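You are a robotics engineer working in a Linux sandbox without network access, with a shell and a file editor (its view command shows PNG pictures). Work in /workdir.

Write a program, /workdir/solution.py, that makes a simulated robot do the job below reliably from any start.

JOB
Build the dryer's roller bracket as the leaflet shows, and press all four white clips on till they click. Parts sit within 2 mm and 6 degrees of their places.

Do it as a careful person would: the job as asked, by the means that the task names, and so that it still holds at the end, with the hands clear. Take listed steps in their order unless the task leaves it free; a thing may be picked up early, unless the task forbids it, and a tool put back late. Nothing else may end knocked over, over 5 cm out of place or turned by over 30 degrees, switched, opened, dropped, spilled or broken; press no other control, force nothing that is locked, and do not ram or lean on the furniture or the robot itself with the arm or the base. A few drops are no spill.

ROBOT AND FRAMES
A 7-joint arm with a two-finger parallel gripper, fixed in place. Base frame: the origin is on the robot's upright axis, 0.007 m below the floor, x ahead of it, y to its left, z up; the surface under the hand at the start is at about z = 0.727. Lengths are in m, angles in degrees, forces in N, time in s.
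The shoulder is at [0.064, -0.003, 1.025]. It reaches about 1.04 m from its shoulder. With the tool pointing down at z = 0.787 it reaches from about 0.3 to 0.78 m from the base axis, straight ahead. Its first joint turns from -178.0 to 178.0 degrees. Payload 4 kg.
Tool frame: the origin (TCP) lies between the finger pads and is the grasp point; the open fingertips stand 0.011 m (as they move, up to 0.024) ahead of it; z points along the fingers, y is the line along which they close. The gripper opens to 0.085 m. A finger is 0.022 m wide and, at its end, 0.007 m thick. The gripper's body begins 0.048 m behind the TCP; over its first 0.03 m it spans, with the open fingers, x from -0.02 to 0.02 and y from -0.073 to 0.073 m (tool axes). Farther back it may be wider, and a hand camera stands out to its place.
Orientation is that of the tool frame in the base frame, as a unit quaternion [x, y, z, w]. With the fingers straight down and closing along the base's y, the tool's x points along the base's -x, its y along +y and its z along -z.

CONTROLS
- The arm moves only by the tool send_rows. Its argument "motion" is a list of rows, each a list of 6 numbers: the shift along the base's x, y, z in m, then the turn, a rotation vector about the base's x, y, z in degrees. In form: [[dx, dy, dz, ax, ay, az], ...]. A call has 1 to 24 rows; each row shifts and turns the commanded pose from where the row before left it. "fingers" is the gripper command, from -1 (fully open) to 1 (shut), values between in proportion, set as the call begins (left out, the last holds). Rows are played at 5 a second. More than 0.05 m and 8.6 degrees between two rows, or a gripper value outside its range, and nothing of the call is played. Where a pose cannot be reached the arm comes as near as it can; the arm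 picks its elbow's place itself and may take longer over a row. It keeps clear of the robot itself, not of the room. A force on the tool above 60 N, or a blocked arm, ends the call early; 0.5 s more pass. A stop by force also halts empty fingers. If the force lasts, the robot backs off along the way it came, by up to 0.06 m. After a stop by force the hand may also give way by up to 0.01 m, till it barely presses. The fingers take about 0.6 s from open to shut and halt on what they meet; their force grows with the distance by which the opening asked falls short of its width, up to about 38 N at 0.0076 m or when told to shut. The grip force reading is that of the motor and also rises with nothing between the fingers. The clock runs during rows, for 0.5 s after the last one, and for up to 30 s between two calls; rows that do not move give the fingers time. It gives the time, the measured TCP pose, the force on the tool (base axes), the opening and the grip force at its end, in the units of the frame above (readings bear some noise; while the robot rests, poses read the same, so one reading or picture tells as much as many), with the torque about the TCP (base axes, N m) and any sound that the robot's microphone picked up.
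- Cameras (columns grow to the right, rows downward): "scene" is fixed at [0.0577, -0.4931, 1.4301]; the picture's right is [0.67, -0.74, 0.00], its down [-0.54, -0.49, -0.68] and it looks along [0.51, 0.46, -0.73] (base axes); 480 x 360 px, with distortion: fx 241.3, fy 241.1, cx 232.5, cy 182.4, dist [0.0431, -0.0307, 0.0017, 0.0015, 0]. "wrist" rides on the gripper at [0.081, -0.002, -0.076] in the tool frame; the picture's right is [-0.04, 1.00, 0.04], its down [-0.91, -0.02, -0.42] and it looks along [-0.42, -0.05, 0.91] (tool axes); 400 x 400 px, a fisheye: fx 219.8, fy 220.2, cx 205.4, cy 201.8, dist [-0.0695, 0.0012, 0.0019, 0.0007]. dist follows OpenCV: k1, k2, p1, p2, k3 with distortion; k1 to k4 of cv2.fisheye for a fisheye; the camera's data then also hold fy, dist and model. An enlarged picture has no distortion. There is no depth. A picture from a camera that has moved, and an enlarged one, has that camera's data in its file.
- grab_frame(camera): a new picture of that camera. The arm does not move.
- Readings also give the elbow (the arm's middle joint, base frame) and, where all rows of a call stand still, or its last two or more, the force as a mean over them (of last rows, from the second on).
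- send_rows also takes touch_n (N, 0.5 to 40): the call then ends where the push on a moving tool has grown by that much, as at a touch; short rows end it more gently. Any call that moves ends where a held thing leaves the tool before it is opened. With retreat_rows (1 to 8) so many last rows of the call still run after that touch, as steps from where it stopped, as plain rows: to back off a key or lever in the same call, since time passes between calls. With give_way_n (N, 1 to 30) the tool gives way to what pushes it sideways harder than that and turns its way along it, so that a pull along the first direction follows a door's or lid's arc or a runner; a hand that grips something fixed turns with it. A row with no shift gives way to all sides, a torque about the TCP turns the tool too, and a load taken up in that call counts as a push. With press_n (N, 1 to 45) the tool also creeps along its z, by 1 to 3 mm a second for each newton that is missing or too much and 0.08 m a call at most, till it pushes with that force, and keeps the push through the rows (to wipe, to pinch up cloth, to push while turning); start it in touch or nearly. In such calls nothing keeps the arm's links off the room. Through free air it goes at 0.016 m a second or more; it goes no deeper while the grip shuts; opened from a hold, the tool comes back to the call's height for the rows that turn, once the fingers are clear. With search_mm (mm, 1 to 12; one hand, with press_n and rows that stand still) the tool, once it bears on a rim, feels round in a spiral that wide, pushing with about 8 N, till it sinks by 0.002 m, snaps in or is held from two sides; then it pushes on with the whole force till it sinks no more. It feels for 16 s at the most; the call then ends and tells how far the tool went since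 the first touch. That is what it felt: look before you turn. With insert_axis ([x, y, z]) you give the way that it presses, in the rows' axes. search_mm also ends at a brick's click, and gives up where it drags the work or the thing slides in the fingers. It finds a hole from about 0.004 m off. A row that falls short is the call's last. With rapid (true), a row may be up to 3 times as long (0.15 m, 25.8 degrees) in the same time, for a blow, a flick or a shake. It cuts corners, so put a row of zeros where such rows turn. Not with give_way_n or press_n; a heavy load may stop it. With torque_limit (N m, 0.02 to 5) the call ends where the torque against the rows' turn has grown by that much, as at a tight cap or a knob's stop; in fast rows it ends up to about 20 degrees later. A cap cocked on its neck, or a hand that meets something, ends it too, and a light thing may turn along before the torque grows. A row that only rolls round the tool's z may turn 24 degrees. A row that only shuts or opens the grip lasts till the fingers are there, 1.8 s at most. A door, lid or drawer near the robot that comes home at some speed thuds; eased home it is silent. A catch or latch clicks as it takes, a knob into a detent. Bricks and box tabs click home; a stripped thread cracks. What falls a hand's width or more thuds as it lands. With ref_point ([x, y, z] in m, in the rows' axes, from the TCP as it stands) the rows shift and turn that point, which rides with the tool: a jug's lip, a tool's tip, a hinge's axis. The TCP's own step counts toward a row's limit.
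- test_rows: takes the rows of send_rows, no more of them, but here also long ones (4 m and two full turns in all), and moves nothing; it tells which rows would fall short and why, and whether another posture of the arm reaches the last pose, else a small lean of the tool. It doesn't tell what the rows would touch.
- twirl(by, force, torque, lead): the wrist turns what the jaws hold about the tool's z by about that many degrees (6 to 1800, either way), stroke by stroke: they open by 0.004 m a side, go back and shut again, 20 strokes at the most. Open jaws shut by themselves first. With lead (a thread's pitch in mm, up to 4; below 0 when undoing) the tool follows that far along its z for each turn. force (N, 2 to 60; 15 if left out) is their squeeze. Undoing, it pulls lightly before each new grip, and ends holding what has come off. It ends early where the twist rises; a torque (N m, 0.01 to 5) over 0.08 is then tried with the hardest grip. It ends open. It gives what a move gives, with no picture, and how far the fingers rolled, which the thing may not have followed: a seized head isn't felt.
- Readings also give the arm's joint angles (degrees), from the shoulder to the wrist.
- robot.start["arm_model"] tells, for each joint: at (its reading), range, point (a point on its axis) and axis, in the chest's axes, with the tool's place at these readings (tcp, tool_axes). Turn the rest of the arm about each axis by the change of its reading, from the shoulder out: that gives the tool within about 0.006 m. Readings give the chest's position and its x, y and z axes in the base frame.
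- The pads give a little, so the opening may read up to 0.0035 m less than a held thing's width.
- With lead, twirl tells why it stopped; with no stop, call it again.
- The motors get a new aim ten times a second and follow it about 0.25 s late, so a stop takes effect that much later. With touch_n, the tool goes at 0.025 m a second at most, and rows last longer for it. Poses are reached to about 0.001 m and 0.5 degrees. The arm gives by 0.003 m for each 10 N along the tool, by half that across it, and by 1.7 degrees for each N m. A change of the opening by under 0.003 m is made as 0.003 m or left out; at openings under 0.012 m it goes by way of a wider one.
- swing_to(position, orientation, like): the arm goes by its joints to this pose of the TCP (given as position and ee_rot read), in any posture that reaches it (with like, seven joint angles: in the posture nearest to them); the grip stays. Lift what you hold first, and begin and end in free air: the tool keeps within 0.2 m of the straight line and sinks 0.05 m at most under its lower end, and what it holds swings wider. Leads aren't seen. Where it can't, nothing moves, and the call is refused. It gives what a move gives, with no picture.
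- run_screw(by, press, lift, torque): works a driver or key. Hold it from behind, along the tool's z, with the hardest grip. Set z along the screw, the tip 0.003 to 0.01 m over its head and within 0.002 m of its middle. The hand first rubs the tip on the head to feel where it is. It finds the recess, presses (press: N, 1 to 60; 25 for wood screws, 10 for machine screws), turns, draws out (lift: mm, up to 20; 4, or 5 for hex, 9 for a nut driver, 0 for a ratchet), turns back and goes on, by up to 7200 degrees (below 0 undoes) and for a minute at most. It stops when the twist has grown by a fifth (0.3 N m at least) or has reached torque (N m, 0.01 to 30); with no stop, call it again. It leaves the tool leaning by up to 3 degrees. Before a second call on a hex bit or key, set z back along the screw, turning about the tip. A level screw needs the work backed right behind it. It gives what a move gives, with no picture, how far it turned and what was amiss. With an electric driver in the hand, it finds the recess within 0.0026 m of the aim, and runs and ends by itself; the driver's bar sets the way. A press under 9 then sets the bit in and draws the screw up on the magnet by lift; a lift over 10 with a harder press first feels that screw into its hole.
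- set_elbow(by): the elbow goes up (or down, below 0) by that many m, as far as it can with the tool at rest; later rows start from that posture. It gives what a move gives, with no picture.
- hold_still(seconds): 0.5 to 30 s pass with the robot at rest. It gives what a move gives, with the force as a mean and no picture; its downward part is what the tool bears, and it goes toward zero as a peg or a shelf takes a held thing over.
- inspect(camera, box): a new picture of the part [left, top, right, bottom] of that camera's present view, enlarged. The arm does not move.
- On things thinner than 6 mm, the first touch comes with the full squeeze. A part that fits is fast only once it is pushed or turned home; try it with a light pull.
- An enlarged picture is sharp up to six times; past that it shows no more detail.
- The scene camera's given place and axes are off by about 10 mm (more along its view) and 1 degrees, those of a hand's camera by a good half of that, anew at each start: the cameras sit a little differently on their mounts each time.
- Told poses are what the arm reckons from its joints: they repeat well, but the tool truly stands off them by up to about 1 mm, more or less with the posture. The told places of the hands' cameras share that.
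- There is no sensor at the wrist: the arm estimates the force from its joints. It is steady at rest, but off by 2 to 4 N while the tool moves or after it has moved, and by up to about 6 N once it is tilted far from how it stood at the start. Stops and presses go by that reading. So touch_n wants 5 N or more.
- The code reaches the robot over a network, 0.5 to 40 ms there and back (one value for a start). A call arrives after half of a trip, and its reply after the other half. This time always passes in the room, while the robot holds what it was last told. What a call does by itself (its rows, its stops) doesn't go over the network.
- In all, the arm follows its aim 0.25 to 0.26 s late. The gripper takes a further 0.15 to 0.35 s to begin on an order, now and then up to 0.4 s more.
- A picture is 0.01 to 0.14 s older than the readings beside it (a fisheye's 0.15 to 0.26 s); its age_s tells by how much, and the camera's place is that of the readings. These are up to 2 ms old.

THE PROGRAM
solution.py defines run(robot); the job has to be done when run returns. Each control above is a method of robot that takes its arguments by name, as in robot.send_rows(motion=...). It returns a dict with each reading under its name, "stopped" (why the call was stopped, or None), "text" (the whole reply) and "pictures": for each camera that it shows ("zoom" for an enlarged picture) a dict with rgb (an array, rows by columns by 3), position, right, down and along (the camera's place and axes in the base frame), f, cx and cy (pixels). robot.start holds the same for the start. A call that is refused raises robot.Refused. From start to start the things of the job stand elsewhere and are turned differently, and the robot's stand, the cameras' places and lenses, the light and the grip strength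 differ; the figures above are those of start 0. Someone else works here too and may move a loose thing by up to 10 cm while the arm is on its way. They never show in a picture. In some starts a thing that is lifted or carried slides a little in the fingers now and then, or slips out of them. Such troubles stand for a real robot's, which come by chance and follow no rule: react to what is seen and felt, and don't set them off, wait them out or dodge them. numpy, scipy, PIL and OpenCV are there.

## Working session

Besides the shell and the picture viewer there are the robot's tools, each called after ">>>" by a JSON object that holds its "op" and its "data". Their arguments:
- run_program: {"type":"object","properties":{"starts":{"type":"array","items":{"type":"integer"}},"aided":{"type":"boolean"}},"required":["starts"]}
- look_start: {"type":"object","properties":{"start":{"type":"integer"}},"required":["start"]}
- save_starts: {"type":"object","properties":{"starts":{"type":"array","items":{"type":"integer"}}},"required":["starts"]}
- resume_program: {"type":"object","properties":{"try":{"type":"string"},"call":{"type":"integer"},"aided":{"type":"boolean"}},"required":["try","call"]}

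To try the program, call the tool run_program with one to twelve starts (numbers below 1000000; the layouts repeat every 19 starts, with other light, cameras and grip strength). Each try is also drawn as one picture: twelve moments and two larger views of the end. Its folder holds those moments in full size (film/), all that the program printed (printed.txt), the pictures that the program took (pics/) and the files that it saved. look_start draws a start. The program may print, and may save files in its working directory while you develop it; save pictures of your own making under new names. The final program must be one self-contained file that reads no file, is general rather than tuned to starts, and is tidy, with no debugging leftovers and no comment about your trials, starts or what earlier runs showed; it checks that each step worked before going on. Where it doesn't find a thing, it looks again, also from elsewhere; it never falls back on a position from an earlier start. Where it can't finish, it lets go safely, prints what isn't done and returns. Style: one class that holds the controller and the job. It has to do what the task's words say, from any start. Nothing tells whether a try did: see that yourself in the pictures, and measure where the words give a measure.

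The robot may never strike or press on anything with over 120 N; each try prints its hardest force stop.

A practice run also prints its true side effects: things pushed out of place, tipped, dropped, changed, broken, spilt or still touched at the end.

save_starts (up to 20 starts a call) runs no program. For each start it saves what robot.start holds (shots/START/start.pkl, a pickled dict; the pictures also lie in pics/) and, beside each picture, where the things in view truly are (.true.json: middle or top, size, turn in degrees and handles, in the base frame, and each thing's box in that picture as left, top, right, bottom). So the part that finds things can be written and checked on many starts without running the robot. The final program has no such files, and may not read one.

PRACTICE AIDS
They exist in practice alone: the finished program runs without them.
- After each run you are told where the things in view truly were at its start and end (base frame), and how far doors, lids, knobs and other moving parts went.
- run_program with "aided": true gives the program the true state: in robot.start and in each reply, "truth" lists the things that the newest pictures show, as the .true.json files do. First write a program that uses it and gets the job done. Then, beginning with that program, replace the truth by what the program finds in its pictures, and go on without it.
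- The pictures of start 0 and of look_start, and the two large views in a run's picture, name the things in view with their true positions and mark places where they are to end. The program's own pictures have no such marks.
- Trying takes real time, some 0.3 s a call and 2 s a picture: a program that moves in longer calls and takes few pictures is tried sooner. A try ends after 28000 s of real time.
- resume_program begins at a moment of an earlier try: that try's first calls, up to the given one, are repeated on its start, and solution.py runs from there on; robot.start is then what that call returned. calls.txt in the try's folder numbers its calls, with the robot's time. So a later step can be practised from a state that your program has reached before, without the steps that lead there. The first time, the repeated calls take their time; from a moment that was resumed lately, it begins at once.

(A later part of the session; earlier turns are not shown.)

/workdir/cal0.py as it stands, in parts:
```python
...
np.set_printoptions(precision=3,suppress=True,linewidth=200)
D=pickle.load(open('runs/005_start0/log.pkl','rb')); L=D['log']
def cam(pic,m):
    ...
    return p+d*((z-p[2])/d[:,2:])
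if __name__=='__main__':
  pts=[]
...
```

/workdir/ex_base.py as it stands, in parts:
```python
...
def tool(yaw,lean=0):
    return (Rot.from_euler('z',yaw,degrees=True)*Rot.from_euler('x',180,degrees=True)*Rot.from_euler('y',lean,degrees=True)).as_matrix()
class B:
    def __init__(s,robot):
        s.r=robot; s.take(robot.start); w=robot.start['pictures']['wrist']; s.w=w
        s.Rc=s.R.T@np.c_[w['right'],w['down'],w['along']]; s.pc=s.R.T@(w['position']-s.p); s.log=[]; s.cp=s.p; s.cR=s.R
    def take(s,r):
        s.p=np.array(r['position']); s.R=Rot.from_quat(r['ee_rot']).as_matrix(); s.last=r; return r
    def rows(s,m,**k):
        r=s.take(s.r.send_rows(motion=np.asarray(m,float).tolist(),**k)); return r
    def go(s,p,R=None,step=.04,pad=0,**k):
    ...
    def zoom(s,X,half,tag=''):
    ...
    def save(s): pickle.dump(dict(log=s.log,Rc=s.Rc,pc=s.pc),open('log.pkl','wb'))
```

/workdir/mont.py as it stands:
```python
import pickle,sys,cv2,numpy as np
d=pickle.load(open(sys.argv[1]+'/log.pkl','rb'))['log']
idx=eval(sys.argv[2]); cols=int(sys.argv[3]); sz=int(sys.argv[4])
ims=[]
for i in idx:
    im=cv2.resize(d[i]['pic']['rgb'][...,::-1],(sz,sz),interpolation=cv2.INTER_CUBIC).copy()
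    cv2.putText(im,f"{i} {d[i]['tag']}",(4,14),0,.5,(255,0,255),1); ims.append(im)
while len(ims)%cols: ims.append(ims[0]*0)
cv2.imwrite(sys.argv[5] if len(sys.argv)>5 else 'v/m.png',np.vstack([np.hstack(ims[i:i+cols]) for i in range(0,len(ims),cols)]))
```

View /workdir/v/m.png

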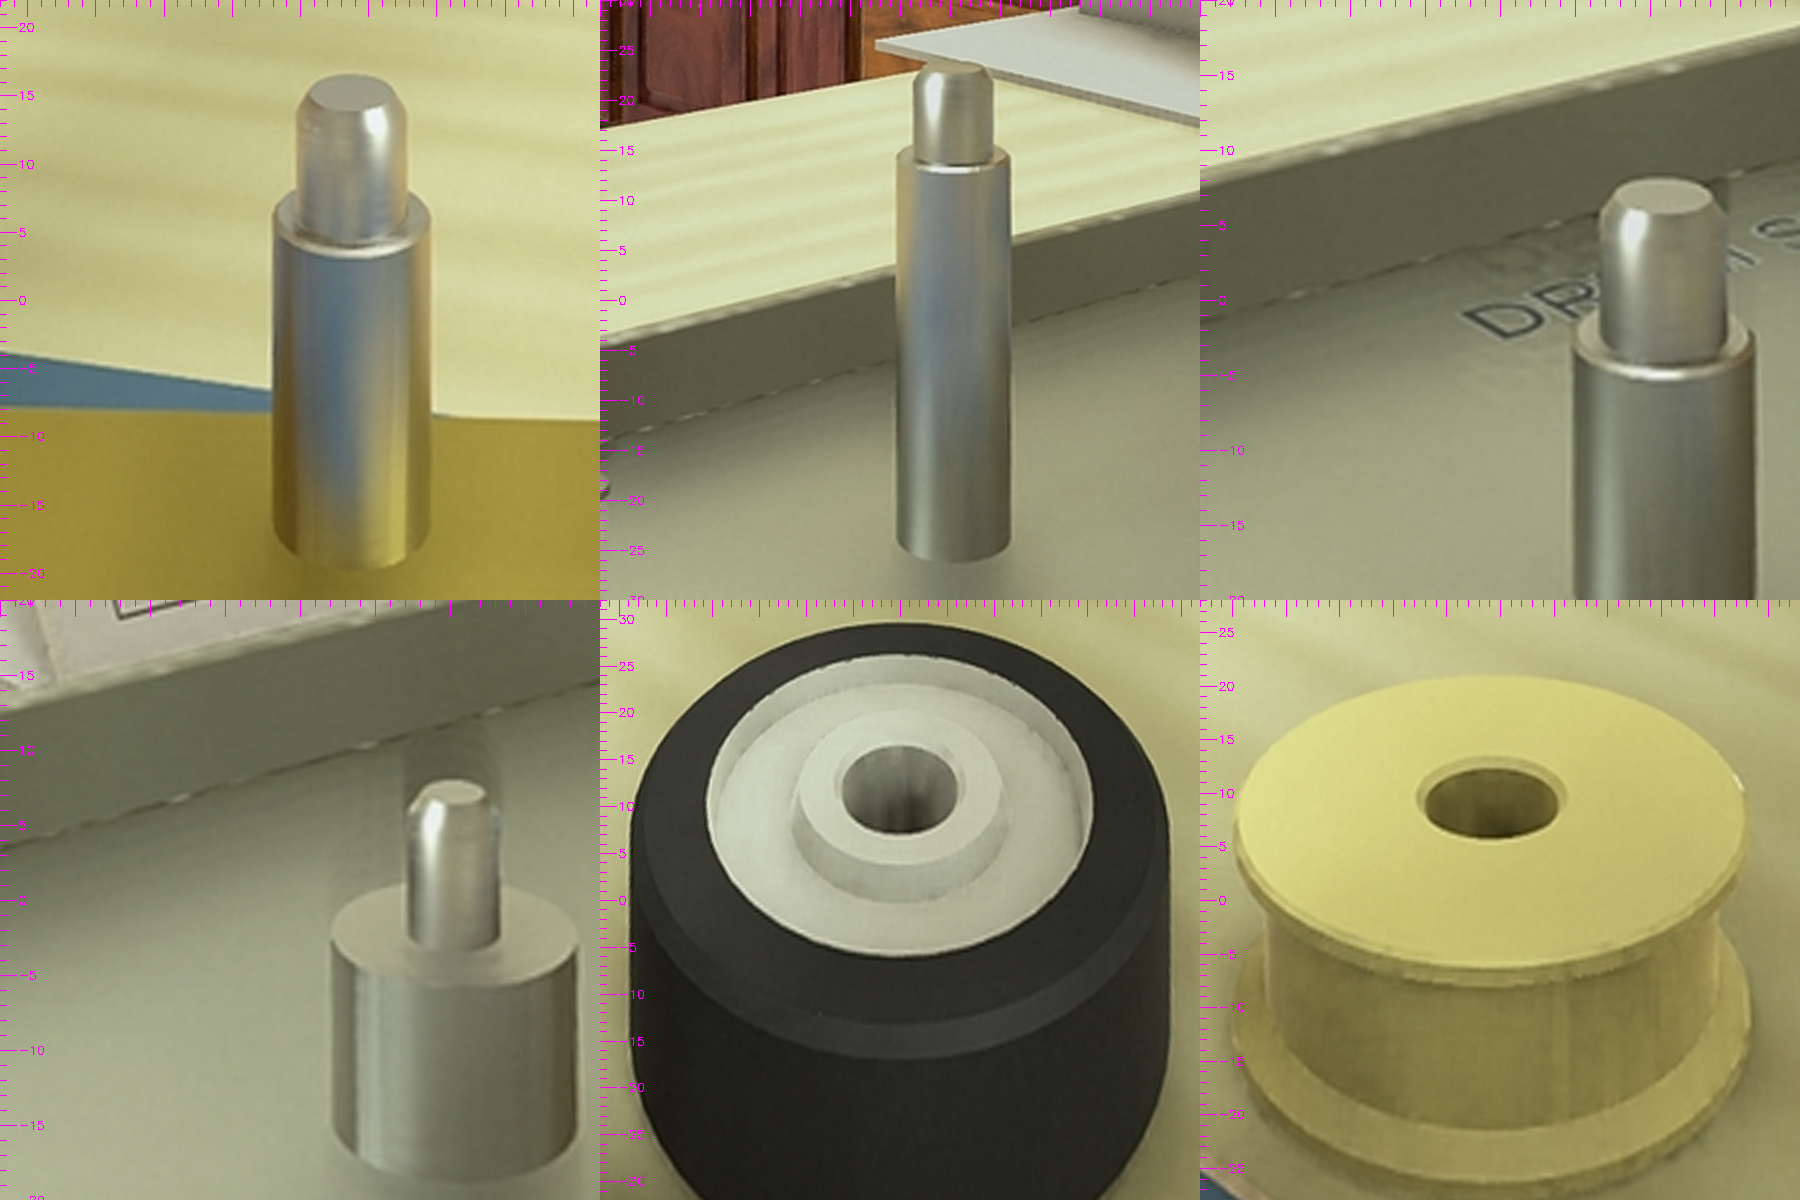

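```bash
mkdir -p /workdir/src; cd /workdir/src; cat > a_head.py <<'E'
"""Builds the dryer's roller bracket as its leaflet shows.

The wrist camera is first calibrated against a washer. The parts are then found in
plan views of the table, measured from close by fitting their edges, measured once
more in the hand, lowered onto their posts and checked there.

Lengths are in mm and angles in degrees. Poses are 4 x 4 matrices.
"""
from types import SimpleNamespace

import cv2
import numpy as np
from scipy import ndimage
from scipy.optimize import least_squares
from scipy.spatial.transform import Rotation

E
cat > c_geom.py <<'E'

# ---------------------------------------------------------------- geometry

def pose_at(point=(0, 0, 0), yaw=0.0, turn=(0, 0, 0)):
    """A pose at a point: yawed about z, then turned by a rotation vector."""
    pose = np.eye(4)
    pose[:3, :3] = (Rotation.from_rotvec(np.array(turn, float), degrees=True)
                    * Rotation.from_euler("z", yaw, degrees=True)).as_matrix()
    pose[:3, 3] = point
    return pose


def hand_pose(point, yaw, lean=0.0, offset=(0, 0, 0)):
    """The tool pose that has `point` at `offset` in the tool's frame.

    The camera is on the side that `yaw` points to; the fingers lean toward that side.
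    """
    return (pose_at(point, yaw) @ pose_at(turn=(180, 0, 0)) @ pose_at(turn=(0, lean, 0))
            @ pose_at(-np.asarray(offset, float)))


def shifted(pose, shift):
    return pose_at(shift) @ pose


def carry(pose, points):
    """Points of the pose's frame, in the frame that the pose is given in."""
    return np.asarray(points, float) @ pose[:3, :3].T + pose[:3, 3]


def local(pose, points):
    """Points in the pose's own frame."""
    return (np.asarray(points, float) - pose[:3, 3]) @ pose[:3, :3]


def turn_between(start, end):
    return Rotation.from_matrix(end[:3, :3] @ start[:3, :3].T).as_rotvec(degrees=True)


def heading(vector):
    return float(np.degrees(np.arctan2(vector[1], vector[0])))


def direction(yaw):
    return np.array([np.cos(np.radians(yaw)), np.sin(np.radians(yaw)), 0.0])


def tilt_of(pose):
    return float(np.degrees(np.arccos(np.clip(pose[2, 2], -1, 1))))


def wrap(angle, period=360.0):
    return (angle + period / 2) % period - period / 2


def norm(vectors):
    return np.linalg.norm(vectors, axis=-1)


def unit(vectors):
    return vectors / np.maximum(norm(vectors), 1e-9)[..., None]


def apart(first, second):
    """The level distance between two poses."""
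    return float(norm(first[:2, 3] - second[:2, 3]))


# ---------------------------------------------------------------- pictures

def make_view(picture, mount):
    """A picture with its camera; `mount` corrects the camera's told pose."""
    told = pose_at(np.asarray(picture["position"]) * 1000)
    axes = np.column_stack([picture["right"], picture["down"], picture["along"]])
    told[:3, :3] = Rotation.from_matrix(axes).as_matrix()
    fisheye = np.asarray(picture["dist"]) if picture.get("model") == "fisheye" else None
    return SimpleNamespace(
        rgb=np.asarray(picture["rgb"], np.uint8), told=told, pose=told @ mount, fisheye=fisheye,
        focal=np.array([picture["f"], picture.get("fy", picture["f"])]),
        centre=np.array([picture["cx"], picture["cy"]]), screens=[])


def project(view, points):
    seen = local(view.pose, points)
    flat = seen[..., :2] / np.maximum(seen[..., 2:], 1e-3)
    if view.fisheye is not None:
        angle = np.arctan(norm(flat))
        bent = angle * np.polyval(np.r_[view.fisheye[::-1], 1], angle ** 2)
        flat = unit(flat) * bent[..., None]
    return flat * view.focal + view.centre


def sample(image, pixels):
    pixels = np.clip(pixels, -1e4, 1e4).astype(np.float32)
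    return cv2.remap(image, pixels[..., 0], pixels[..., 1], cv2.INTER_LINEAR,
                     borderMode=cv2.BORDER_REPLICATE)


def in_picture(view, pixels, margin=1):
    size = np.array(view.rgb.shape[1::-1])
    return np.all((pixels >= margin) & (pixels <= size - 1 - margin), axis=-1)


def make_plan(view, pose, half, pitch):
    """The picture laid on the xy plane of a pose, with `pitch` mm to a pixel."""
    steps = np.arange(-int(half / pitch), int(half / pitch) + 1) * pitch
    xs, ys = np.meshgrid(steps, steps)
    points = carry(pose, np.dstack([xs, ys, np.zeros_like(xs)]))
    pixels = project(view, points)
    shrink = pitch * view.focal[0] / norm(pose[:3, 3] - view.pose[:3, 3])
    smooth = cv2.GaussianBlur(view.rgb.astype(np.float32), (0, 0), max(0.4 * shrink, 0.4))
    return SimpleNamespace(rgb=sample(smooth, pixels), valid=in_picture(view, pixels),
                           points=points, pitch=pitch, eye=view.pose[:3, 3])


def excess(rgb, more, less):
    """How far one colour channel exceeds another, from -1 to 1."""
    return (rgb[..., more] - rgb[..., less]) / (rgb[..., more] + rgb[..., less] + 20)


def is_blue(rgb):
    return excess(rgb, 2, 0) > 0.07


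def is_red(rgb):
    return (excess(rgb, 0, 1) > 0.17) & (excess(rgb, 0, 1) > 1.2 * excess(rgb, 1, 2))


def blobs(plan, mask):
    """The patches of a mask, holes filled, each with the rectangle around it."""
    labels, count = ndimage.label(ndimage.binary_fill_holes(mask & plan.valid))
    found = []
    for index, window in enumerate(ndimage.find_objects(labels), 1):
        points = plan.points[window][labels[window] == index]
        middle, size, yaw = cv2.minAreaRect(points[:, :2].astype(np.float32))
        found.append(SimpleNamespace(
            pose=pose_at((*middle, points[0, 2]), yaw + 90 * (size[1] > size[0])),
            length=max(size) + plan.pitch, width=min(size) + plan.pitch,
            area=len(points) * plan.pitch ** 2))
    return found


# ---------------------------------------------------------------- edge models

def make_shape(scale, rims=(), walls=(), lines=(), tubes=(), blocks=()):
    """The edges of a thing, and the solids that hide some of them.

    rims: level circles (x, y, radius, z); walls: upright cylinders (x, y, radius, z0, z1);
    lines: pairs of points; tubes: solids (x, y, bore, radius, z0, z1); blocks: corner pairs.
    """
    points, tangents = [np.zeros((0, 3))], [np.zeros((0, 3))]
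    for x, y, radius, z in rims:
        angles = np.linspace(0, 2 * np.pi, int(16 + 2.5 * radius), endpoint=False)
        spokes = np.column_stack([np.cos(angles), np.sin(angles), 0 * angles])
        points.append(spokes * radius + (x, y, z))
        tangents.append(np.cross(UP, spokes))
    for start, end in np.array(lines, float):
        count = int(2 * np.sqrt(norm(end - start))) + 1
        points.append(start + np.outer((np.arange(count) + 0.5) / count, end - start))
        tangents.append(np.tile(unit(end - start), (count, 1)))
    return SimpleNamespace(points=np.vstack(points) * scale, tangents=np.vstack(tangents),
                           walls=np.array(walls) * scale, tubes=np.array(tubes) * scale,
                           blocks=np.array(blocks) * scale)


def hidden(shape, points, eye):
    """Which points the shape's solids hide from the eye, all in the shape's frame."""
    skin = 0.15
    rays = eye - points + 1e-9
    hit = np.zeros(len(points), bool)
    for x, y, bore, radius, bottom, top in shape.tubes:
        span = (np.array([bottom + skin, top - skin]) - points[:, 2:]) / rays[:, 2:]
        enter, leave = np.clip(np.sort(span, axis=1), 0, 1).T
        start, way = points[:, :2] - (x, y), rays[:, :2]
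        closest = np.clip(-np.sum(start * way, axis=1) / np.sum(way * way, axis=1), enter, leave)
        radii = [norm(start + way * at[:, None]) for at in (closest, enter, leave)]
        hit |= (leave > enter) & (radii[0] < radius - skin) & (np.maximum(*radii[1:]) > bore + skin)
    for low, high in shape.blocks:
        span = np.sort([(low + skin - points) / rays, (high - skin - points) / rays], axis=0)
        hit |= np.maximum(span[0].max(axis=1), 0) < np.minimum(span[1].min(axis=1), 1)
    return hit


def outline(view, shape, pose):
    """Points and tangents, in the shape's frame, of the edges that a view shows."""
    eye = local(pose, view.pose[:3, 3])
    points, tangents = [shape.points], [shape.tangents]
    for x, y, radius, bottom, top in shape.walls:
        toward = eye[:2] - (x, y)
        if norm(toward) > radius + 0.2 * abs(eye[2]):
            spread = np.degrees(np.arccos(radius / norm(toward)))
            heights = np.linspace(bottom, top, int(np.sqrt(top - bottom) * 3) + 2)[1:-1]
            for side in (-spread, spread):
                foot = direction(heading(toward) + side) * radius + (x, y, 0)
                points.append(foot + np.outer(heights, UP))
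                tangents.append(np.tile(UP, (len(heights), 1)))
    points, tangents = np.vstack(points), np.vstack(tangents)
    placed = carry(pose, points)
    shown = ~hidden(shape, points, eye) & in_picture(view, project(view, placed), 3)
    for screen, where in view.screens:
        shown &= ~hidden(screen, local(where, placed), local(where, view.pose[:3, 3]))
    return points[shown], tangents[shown]


def contrast(rgb):
    """Colours in a space where a step means about the same in light and in shade."""
    red, green, blue = np.moveaxis(np.log(rgb.astype(np.float32) + 40) * 100, -1, 0)
    return np.dstack([(red + green + blue) / 3, red - green, (red + green) / 2 - blue])


def find_edges(view, image, pose, points, tangents, reach):
    """For each model point, the nearest clear edge across it within `reach` mm."""
    placed = carry(pose, points)
    pixels = project(view, placed)
    along = unit(project(view, carry(pose, points + 0.1 * tangents)) - pixels)
    across = along[:, ::-1] * (1, -1)
    per_mm = view.focal[0] / local(view.pose, placed)[:, 2]
    span = max(reach * np.median(per_mm), 2.5)
    steps = np.arange(-int(2 * span) - 2, int(2 * span) + 3) / 2
    ruler = pixels[:, None] + across[:, None] * steps[:, None]
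    profile = np.mean([sample(image, ruler + along[:, None] * side) for side in (-3, -1, 1, 3)], axis=0)
    slope = norm(profile[:, 2:] - profile[:, :-2])
    before, here, after = slope[:, :-2], slope[:, 1:-1], slope[:, 2:]
    clear = here ** 2 / (here ** 2 + EDGE_STEP ** 2) * ((here >= before) & (here > after))
    merit = clear * here ** 0.3 * np.exp(-(steps[2:-2] / span) ** 2)
    best = np.arange(len(points)), merit.argmax(axis=1)
    bend = np.minimum((before - 2 * here + after)[best], -1e-6)
    offset = steps[2:-2][best[1]] + np.clip((before - after)[best] / bend / 4, -0.25, 0.25)
    return SimpleNamespace(view=view, points=points, across=across, per_mm=per_mm, span=span,
                           pixels=pixels + across * offset[:, None], weight=clear[best])


def edge_errors(edges, pose, scale=1.0):
    """How many pixels the model's edges lie from the found ones."""
    shown = project(edges.view, carry(pose, edges.points * scale))
    return np.sum((shown - edges.pixels) * edges.across, axis=1)


def fit_shape(views, shape, pose, doubt, reaches=(2.0, 1.2, 0.7, 0.5)):
    """Moves a shape onto the edges in some views.

    `doubt` tells how far the pose may be off along and about its own axes. The
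    result's score is the share of the shape's outline that was found in place.
    """
    images = [cv2.GaussianBlur(contrast(view.rgb), (0, 0), 0.9) for view in views]
    doubt, state, found = np.asarray(doubt, float), np.zeros(6), []

    def placed(values):
        return pose @ pose_at(values[:3] * doubt[:3], turn=values[3:] * doubt[3:])

    def errors(values):
        where = placed(values)
        return np.concatenate([edge_errors(edges, where) for edges in found])

    for reach in reaches:
        outlines = [outline(view, shape, placed(state)) for view in views]
        found = [find_edges(view, image, placed(state), *seen, reach)
                 for view, image, seen in zip(views, images, outlines) if len(seen[0]) > 8]
        if not found:
            return SimpleNamespace(pose=pose, score=0.0, edges=[])
        weight = np.concatenate([edges.weight for edges in found])
        slack = np.concatenate([np.full(len(edges.points), edges.span / 3) for edges in found])
        now = errors(state)
        slopes = np.column_stack([(errors(state + step) - now) / 0.01 for step in np.eye(6) * 0.01])
        change = np.zeros(6)
        for _ in range(4):
            trust = slopes.T * (0.2 * weight / (1 + ((now + slopes @ change) / slack) ** 2) ** 2)
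            change = -np.linalg.solve(trust @ slopes + np.eye(6), trust @ now + state)
        state = state + change
    near = np.concatenate([np.maximum(0.3 * edges.per_mm, 1.2) for edges in found])
    score = np.mean(weight * np.exp(-(errors(state) / near) ** 4))
    return SimpleNamespace(pose=placed(state), score=float(score), edges=found)


def edge_field(plan):
    """Each pixel's edge as a vector at twice its angle, of length 0 to 1."""
    image = cv2.GaussianBlur(contrast(plan.rgb), (0, 0), 0.8)
    down, right = np.gradient(image, axis=(0, 1))
    field = np.dstack([np.sum(right ** 2 - down ** 2, axis=2), np.sum(2 * right * down, axis=2)])
    field /= (norm(field) + (1.5 * EDGE_STEP) ** 2)[..., None]
    return (field * ndimage.binary_erosion(plan.valid, iterations=2)[..., None]).astype(np.float32)


def match_edges(field, points, tangents):
    """How well edges at `points` (pixels from the middle) match at each place of a field."""
    cells = np.round(points[:, :2]).astype(int)
    half = np.abs(cells).max(axis=0)
    angle = 2 * np.arctan2(tangents[:, 0], -tangents[:, 1])
    stamp = np.zeros((2 * half[1] + 1, 2 * half[0] + 1, 2), np.float32)
    np.add.at(stamp, tuple((cells + half).T[::-1]), np.column_stack([np.cos(angle), np.sin(angle)]))
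    return sum(cv2.filter2D(field[..., k], -1, stamp[..., k], borderType=cv2.BORDER_CONSTANT)
               for k in (0, 1)) / len(points)


def search_shape(view, shape, poses, radius, pitch):
    """Slides each pose level by up to `radius` to its best match; the best come first."""
    middle = carry(poses[0], shape.points).mean(axis=0)
    size = norm(carry(poses[0], shape.points) - middle).max()
    plan = make_plan(view, pose_at(middle), radius + 1.3 * size, pitch)
    field = edge_field(plan)
    allowed = norm(plan.points - middle) <= radius

    def laid(points):
        rays = points - plan.eye
        return plan.eye + rays * (middle[2] - plan.eye[2]) / rays[:, 2:]

    found = []
    for pose in poses:
        points, tangents = outline(view, shape, pose)
        if len(points) > 8:
            flat = laid(carry(pose, points))
            scores = match_edges(field, (flat - middle) / pitch,
                                 laid(carry(pose, points + 0.1 * tangents)) - flat) * allowed
            best = np.unravel_index(scores.argmax(), scores.shape)
            found.append(SimpleNamespace(pose=shifted(pose, plan.points[best] - middle),
                                         score=float(scores[best])))
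    return sorted(found, key=lambda match: -match.score)

E
cat > b_const.py <<'E'
UP = np.array([0.0, 0.0, 1.0])
EDGE_STEP = 1.2
E
cd ..; cat > dev.py <<'E'
import pickle,glob,sys,os,time,json
import numpy as np,cv2
np.set_printoptions(precision=2,suppress=True,linewidth=200)
for f in sorted(glob.glob('/workdir/src/[a-y]_*.py')): exec(compile(open(f).read(),f,'exec'))
def draw(view,items,sz=600,text=''):
    k=sz/view.rgb.shape[1]; im=cv2.resize(view.rgb[...,::-1],(sz,sz),interpolation=cv2.INTER_CUBIC).copy()
    for shape,pose in items:
        p,_=outline(view,shape,pose)
        for u in project(view,carry(pose,p)): cv2.circle(im,tuple(np.round(((u+.5)*k-.5)*16).astype(int).tolist()),14,(255,0,255),-1,cv2.LINE_AA,4)
    cv2.putText(im,text,(4,14),0,.5,(0,0,0),3); cv2.putText(im,text,(4,14),0,.5,(255,255,255),1)
    return im
def grid(ims,cols,out='/workdir/v/m.png'):
    ims=list(ims)
    while len(ims)%cols: ims.append(ims[0]*0)
    cv2.imwrite(out,np.vstack([np.hstack(ims[i:i+cols]) for i in range(0,len(ims),cols)]))
E
cat ex_base.py > solution.py; cat >> solution.py <<'E'
def run(robot):
    b=B(robot)
    def swing(p,R,like):
        r=b.take(robot.swing_to(position=list(map(float,p)),orientation=Rot.from_matrix(R).as_quat().tolist(),like=list(map(float,like)))); b.cp=b.p;b.cR=b.R
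        print('swing',like,r['joint angles'],r['time'],(b.p-p)*1000)
    try:
        swing([.5,.3,1.0],tool(35),[35,30,0,80,0,70,0])
        W=np.array([0.536,0.292,0.751])
        b.view(W,tool(35),[0,0,.05],36,'washer')
        q=np.array(b.last['joint angles']); p=b.p
        for d in (120,-120,0):
            swing(p,tool(35+d),q+[0,0,0,0,0,0,d]); b.rows([[0]*6]); b.zoom(W,36,'washer')
        for l,o in ((0,[.08,0,.05]),(0,[.04,.06,.06]),(0,[.04,-.06,.06]),(0,[0,0,.17]),(30,[0,0,.06]),(-20,[0,0,.06])):
            b.view(W,tool(35,l),o,36,'washer')
        C=[0.601,0.425,0.753]
        b.view(C,tool(35,0),[.07,0,.05],36,'clip')
        for y in (35,125,-40): b.view(C,tool(y,0),[0,0,.05],36,'clip')
        A=[0.547,0.15,0.752]
        b.go([.5,.25,.86],tool(13))
        b.view(A,tool(13,20),[.04,0,.10],90,'arm')
        for y in (13,103,-77): b.view(A,tool(y,0),[0.01,0,.09],85,'arm')
        for y in (13,103,-77): b.view([.544,.163,.767],tool(y,0),[0,0,.06],40,'stud')
        b.go([.55,.2,.88],tool(13))
        for y in (.27,.2,.09,.02):
            X=[0.695+(y-.145)*.035,y,0.78]
            b.view(X,tool(0,20),[.04,0,.08],85,'post')
            b.view(X,tool(0,0),[0,0,.07],70,'post')
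            b.view(X,tool(90,0),[0,0,.07],70,'post')
            b.view(X,tool(160,0),[0,0,.07],70,'post')
        b.view([.695,.145,.76],tool(0,20),[0,0,.28],105,'bracket')
        b.go([.45,.15,1.1],tool(0,25),pad=2); robot.grab_frame(camera='wrist')
        robot.inspect(camera='scene',box=[130,0,270,105])
    finally: b.save()
E
```

```text
(no output)
```

>>> {"op": "run_program", "data": {"starts": [0], "aided": true}}

```text
start 0: the program ran to its end; ended at 141 s after 85 calls; force stops 0; side effects: none; picture: runs/007_start0/film.png
truly, at the start (base frame, m): dryer roller bracket middle [0.695, 0.145, 0.773], turned -92.0 degrees; bronze bushing middle [0.458, 0.371, 0.733], turned -18.0 degrees; red fiber washer middle [0.535, 0.36, 0.75], turned 86.0 degrees; black drum roller middle [0.457, 0.5, 0.738], turned -71.0 degrees; red fiber washer middle [0.534, 0.426, 0.75], turned -88.0 degrees; bronze bushing middle [0.576, 0.04, 0.745], turned -29.0 degrees; red fiber washer middle [0.543, -0.048, 0.75], turned 85.0 degrees; black drum roller middle [0.6, -0.198, 0.75], turned -72.0 degrees; red fiber washer middle [0.543, -0.112, 0.75], turned 94.0 degrees; bronze bushing middle [0.594, 0.478, 0.745], turned 43.0 degrees; idler arm middle [0.547, 0.15, 0.765], turned 103.0 degrees; red fiber washer middle [0.536, 0.292, 0.75], turned -72.0 degrees; yellow idler pulley middle [0.466, 0.237, 0.737], turned 70.0 degrees; white retaining clip middle [0.601, 0.425, 0.75], turned -73.0 degrees; white retaining clip middle [0.61, -0.106, 0.75], turned -82.0 degrees; white retaining clip middle [0.529, 0.491, 0.75], turned -83.0 degrees
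truly, at the end (base frame, m): dryer roller bracket middle [0.695, 0.145, 0.773], turned -92.0 degrees; bronze bushing middle [0.458, 0.371, 0.733], turned -18.0 degrees; red fiber washer middle [0.535, 0.36, 0.75], turned 86.0 degrees; black drum roller middle [0.457, 0.5, 0.738], turned -71.0 degrees; red fiber washer middle [0.534, 0.426, 0.75], turned -88.0 degrees; bronze bushing middle [0.576, 0.04, 0.745], turned -29.0 degrees; red fiber washer middle [0.543, -0.048, 0.75], turned 85.0 degrees; black drum roller middle [0.6, -0.198, 0.75], turned -72.0 degrees; red fiber washer middle [0.543, -0.112, 0.75], turned 94.0 degrees; bronze bushing middle [0.594, 0.478, 0.745], turned 43.0 degrees; idler arm middle [0.547, 0.15, 0.765], turned 103.0 degrees; red fiber washer middle [0.536, 0.292, 0.75], turned -72.0 degrees; yellow idler pulley middle [0.466, 0.237, 0.737], turned 70.0 degrees; white retaining clip middle [0.601, 0.425, 0.75], turned -73.0 degrees; white retaining clip middle [0.61, -0.106, 0.75], turned -82.0 degrees; white retaining clip middle [0.529, 0.491, 0.75], turned -83.0 degrees
 0.11 -0.11 -0.11] None [20.8, 59.3, 10.3, 45.9, -9.2, 75.4, -13.2] [-0.4, -1.5, 0.3] 103.5
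zoom 26 post 2.54 times; it has an f, cx and cy of its own
go [0.6969 0.2    0.85  ] err mm [-0.9  0.3 -1. ] [-0.16  0.    0.16] None [14.9, 59.9, -7.6, 44.8, 6.9, 75.6, 69.7] [-0.2, -0.8, 0.5] 106.6
zoom 27 post 2.54 times; it has an f, cx and cy of its own
go [0.6969 0.2    0.85  ] err mm [-1.2 -0.1 -1.2] [ 0.02  0.11 -0.15] None [10.6, 61.2, -21.0, 44.6, 18.9, 76.7, 134.2] [-0.9, -2.0, 0.6] 109.3
zoom 28 post 2.53 times; it has an f, cx and cy of its own
go [0.6281 0.09   0.8415] err mm [-0.6  0.5  0. ] [-0.02 -0.04  0.11] None [22.7, 37.7, 17.9, 99.9, -17.8, 24.8, 4.8] [1.0, 0.5, -0.8] 114.2
zoom 29 post 1.86 times; it has an f, cx and cy of its own
go [0.6931 0.09   0.85  ] err mm [-0.3 -0.2 -0.2] [0.34 0.   0.  ] None [11.6, 54.7, 9.4, 55.7, -8.4, 70.1, -3.4] [0.3, -2.0, -0.4] 116.0
zoom 30 post 2.54 times; it has an f, cx and cy of its own
go [0.6931 0.09   0.85  ] err mm [-0.3  0.  -0.7] [-0.08  0.24  0.  ] None [3.8, 55.7, -10.7, 54.5, 9.4, 70.7, 76.9] [0.3, -2.0, -0.5] 119.1
zoom 31 post 2.54 times; it has an f, cx and cy of its own
go [0.6931 0.09   0.85  ] err mm [-0.2  0.1 -0.4] [-0.32  0.17 -0.04] None [-1.7, 57.7, -25.7, 54.1, 22.9, 72.6, 139.9] [0.3, -0.5, 0.8] 121.8
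zoom 32 post 2.54 times; it has an f, cx and cy of its own
go [0.6257 0.02   0.8415] err mm [-1.3 -0.5  0.6] [ 0.25 -0.04 -0.07] None [10.2, 36.1, 12.1, 102.1, -17.4, 23.2, 13.0] [0.8, 0.7, -0.2] 126.7
zoom 33 post 1.86 times; it has an f, cx and cy of its own
go [0.6906 0.02   0.85  ] err mm [-1.1  0.4 -0.3] [-0.11  0.    0.  ] None [4.4, 53.4, 6.2, 58.5, -5.2, 68.4, 1.2] [-0.9, -1.9, -0.1] 128.5
zoom 34 post 2.54 times; it has an f, cx and cy of its own
go [0.6906 0.02   0.85  ] err mm [-1.3  0.2  0.6] [-0.24  0.08 -0.16] None [-4.2, 54.4, -14.3, 57.8, 12.6, 69.2, 81.1] [-0.1, -0.7, -0.3] 131.6
zoom 35 post 2.54 times; it has an f, cx and cy of its own
go [0.6906 0.02   0.85  ] err mm [-1.2  0.   0.3] [-0.11  0.02 -0.04] None [-10.1, 56.8, -29.6, 57.6, 25.9, 71.3, 144.0] [0.8, -1.3, -0.6] 134.3
zoom 36 post 2.53 times; it has an f, cx and cy of its own
go [0.5992 0.145  1.0231] err mm [-1.9  1.1  0.6] [ 0.32 -0.04  0.17] None [27.1, 21.9, 12.7, 87.1, 0.7, 52.1, -16.4] [1.3, 0.8, -1.2] 139.2
zoom 37 bracket 1.29 times; it has an f, cx and cy of its own
go [0.45 0.15 1.1 ] err mm [-1.5  0.7  0.9] [ 0.22 -0.07  0.05] None [39.3, -1.6, 9.2, 103.3, 14.6, 57.1, -35.7] [1.6, 1.1, -0.9] 141.1
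```

```bash
cd /workdir; R=$(ls -d runs/* | tail -1); echo $R; grep swing $R/printed.txt; python3 mont.py $R "[10,11,14,15,21,22,23,24,25,26,29,37]" 4 400; python3 -c "
import pickle
d=pickle.load(open('$R/log.pkl','rb'))['log']
s={}
for x in d:
  for t in x['truth']: s[t['name']]=t
for k,v in s.items():
  if k.split()[-1] not in 'washer clip roller bushing pulley arm'.split(): print(v)
"
```

```text
runs/007_start0
swing [35, 30, 0, 80, 0, 70, 0] [35.2, 32.4, 2.0, 70.5, -1.3, 77.1, 1.7] 7.0 [-0.5  0.2 -0.2]
swing [ 32.3  48.    1.5  80.4  -1.   51.8 124.3] [31.3, 47.9, -0.2, 80.6, 0.4, 51.3, 123.1] 15.9 [-0.1  0.4  0.2]
swing [  32.3   48.     1.5   80.4   -1.    51.8 -115.7] [33.3, 47.8, 3.5, 80.7, -3.4, 51.4, -113.6] 29.2 [0.3 0.  0.3]
swing [32.3 48.   1.5 80.4 -1.  51.8  4.3] [31.4, 48.0, -0.1, 80.4, 0.4, 51.7, 3.2] 36.6 [ 0.  -0.2  0. ]
{'name': 'dryer roller bracket', 'centre': [0.695, 0.145, 0.773], 'size': [0.322, 0.107, 0.068], 'yaw': -92.0, 'tilt': 0, 'foot_top_z': [0.739, 0.807]}
```

View /workdir/v/m.png

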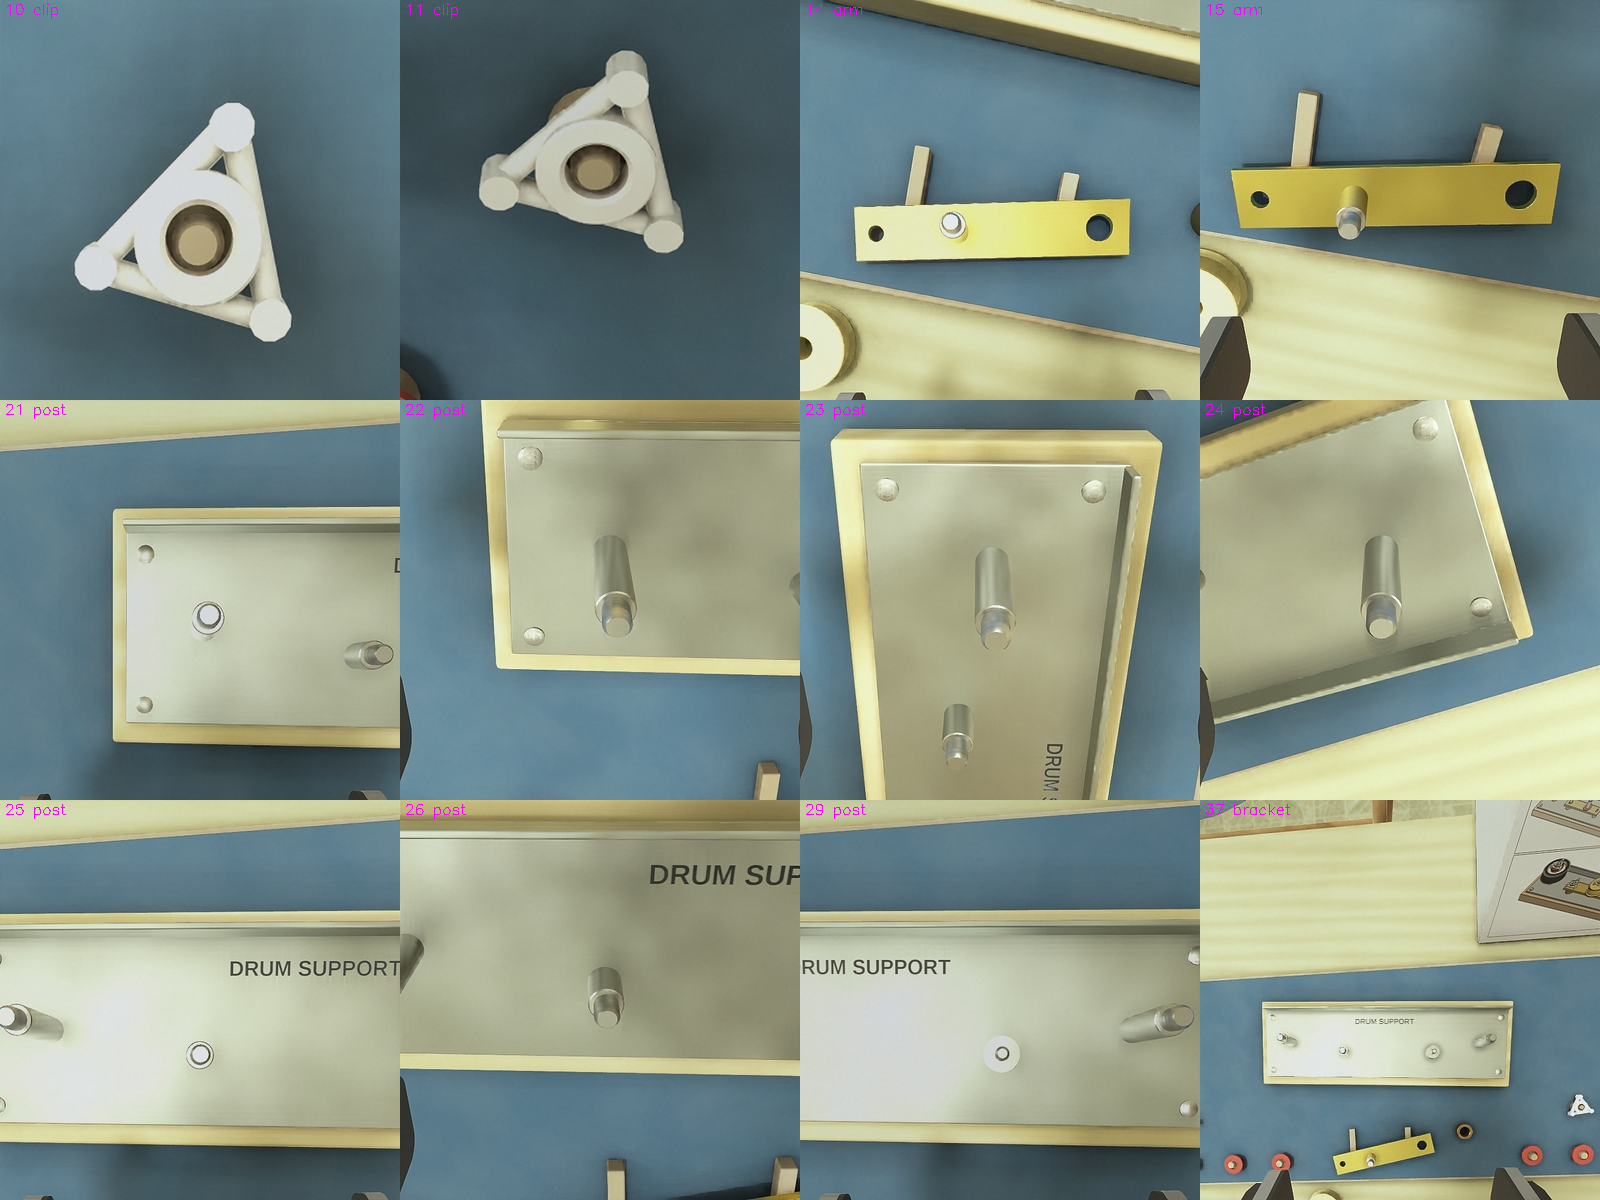

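```bash
cd /workdir; cat > dim1.py <<'E'
from dev import *
from scipy.spatial import cKDTree
L=pickle.load(open('runs/007_start0/log.pkl','rb'))['log']; L5=pickle.load(open('runs/005_start0/log.pkl','rb'))['log']
Rc=pickle.load(open('runs/007_start0/log.pkl','rb'))['Rc']
S=322.3/318
def washer(R=12.9,r=6.3,zo=1.9,zi=1.9):
    return make_shape(S,rims=[(0,0,R,zo),(0,0,R,.3),(0,0,r,zi)],tubes=[(0,0,r,R+.1,.2,zo+.1)])
def calib(logs,X,free_f=0):
    ed=[]
    for l,x in zip(logs,X):
        v=make_view(l['pic'],M0); sh=washer()
        m=search_shape(v,sh,[pose_at(x)],8,.5)[0]; f=fit_shape([v],sh,m.pose,[5,5,5,0,0,0])
        e=f.edges[0]; e.weight=e.weight*(norm(e.points[:,:2])>10); ed.append(e)
    def res(p):
        M=pose_at(p[:3],turn=p[3:6]); o=[]
        for e,l in zip(ed,logs):
            e.view.pose=e.view.told@M; e.view.focal=np.ones(2)*l['pic']['f']*(1+free_f*p[10]/100)
            o.append((edge_errors(e,pose_at(p[6:9]),1+p[9]/100)/e.per_mm)[e.weight>.5])
        return o
    s=least_squares(lambda p:np.concatenate(res(p)),np.r_[np.zeros(6),X[0],0,0],loss='soft_l1',f_scale=.2)
    print(Rc@s.x[:3],s.x[3:],np.array([np.sqrt(np.mean(r**2)) for r in res(s.x)]))
    return pose_at(s.x[:3],turn=s.x[3:6])
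m=np.load('m0.npy'); M0=pose_at(m[:3]*1000,turn=np.degrees(m[3:]))
def dims(build,d,free,views,pose,doubt=(5,5,5,0,0,5),reaches=(2,1.5,1,.7,.5,.4,.3,.3)):
    d=dict(d); free=free.split(); off=np.zeros((len(views),3)); base=[v.pose.copy() for v in views]
    ims=[cv2.GaussianBlur(contrast(v.rgb),(0,0),.7) for v in views]
    for reach in reaches:
        sh=build(**d); J=[];r=[];w=[]
        for k,(v,im) in enumerate(zip(views,ims)):
            e=find_edges(v,im,pose,*outline(v,sh,pose),reach); r0=edge_errors(e,pose); P=e.points; cols=[]
            for n in free:
                s2=build(**{**d,n:d[n]+1e-4}); s2.tubes=[];s2.blocks=[]; p2,_=outline(v,s2,pose)
                dd,ii=cKDTree(p2).query(P); e.points=np.where(dd[:,None]<.01,p2[ii],P); cols.append((edge_errors(e,pose)-r0)/1e-4)
            e.points=P
            for st in np.eye(6)*.01: cols.append((edge_errors(e,pose@pose_at(st[:3],turn=st[3:]))-r0)/.01)
            for j in range(len(views)):
                for st in np.eye(3)*.01: cols.append((edge_errors(e,shifted(pose,-st))-r0)/.01 if j==k else r0*0)
            J.append(np.column_stack(cols)); r.append(r0); w.append(e.weight/(1+(r0/(e.span/2))**2)**2)
        J=np.vstack(J);r=np.concatenate(r);w=np.concatenate(w)*.1
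        pr=np.r_[np.full(len(free),.3),1/(np.array(doubt)+1e-6)**2,np.full(off.size,1/.2**2)]
        x=-np.linalg.solve(J.T*w@J+np.diag(pr),J.T*w@r+pr*np.r_[np.zeros(len(free)+6),off.ravel()])
        for n,a in zip(free,x): d[n]+=a
        x=x[len(free):]; pose=pose@pose_at(x[:3],turn=x[3:6]); off+=x[6:].reshape(-1,3)
        for v,b,o in zip(views,base,off): v.pose=shifted(b,o)
    print({k:round(float(v),2) for k,v in d.items()},pose[:3,3],round(heading(pose[:3,0]),2),'off',np.abs(off).max(0),[round(fit_shape([v],build(**d),pose,[.1]*6,(.4,)).score,2) for v in views])
    return build(**d),pose
if __name__=='__main__':
    M=calib(L[:10],[(536,292,749)]*10); calib(L[:10],[(536,292,749)]*10,1); calib(L5[:7],[(535,360,749)]*7);calib(L5[:7],[(535,360,749)]*7,1)
    np.save('M0.npy',M)
    ims=[]
    for i,p,h in ((21,pose_at((699,262,757.5),-92),60),(25,pose_at((697,200,757.5),-92),60),(14,pose_at((547,150,751),103),75),(10,pose_at((601,425,753),-73),20)):
        pl=make_plan(make_view(L[i]['pic'],M),p,h,h/400); im=np.ascontiguousarray(pl.rgb[::-1,:,::-1].astype(np.uint8)[:799,:799])
        for k in range(-h,h,5 if h>30 else 1):
            q=int(400+k*400/h); cv2.line(im,(q,395),(q,405),(255,0,255)); cv2.line(im,(395,q),(405,q),(255,0,255))
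        ims.append(im)
    grid(ims,2)
E
python3 dim1.py
```

```text
[-0.24 -1.22 -9.19] [  0.04   0.04   0.03 535.47 292.56 749.22   1.24   0.  ] [0.18 0.25 0.23 0.19 0.15 0.2  0.15 0.13 0.37 0.27]
[  0.07  -1.22 -10.42] [  0.12   0.06   0.03 535.47 292.55 749.22   1.11   0.91] [0.18 0.25 0.23 0.18 0.12 0.22 0.13 0.13 0.38 0.27]
[-0.75 -1.71 -8.97] [  0.18   0.24  -0.1  534.17 360.59 749.19   1.01   0.  ] [0.17 0.2  0.23 0.27 0.27 0.2  0.16]
[  0.98  -1.76 -12.94] [  0.25   0.34  -0.12 534.2  360.59 748.76   0.62   3.17] [0.14 0.19 0.19 0.25 0.19 0.2  0.1 ]
```

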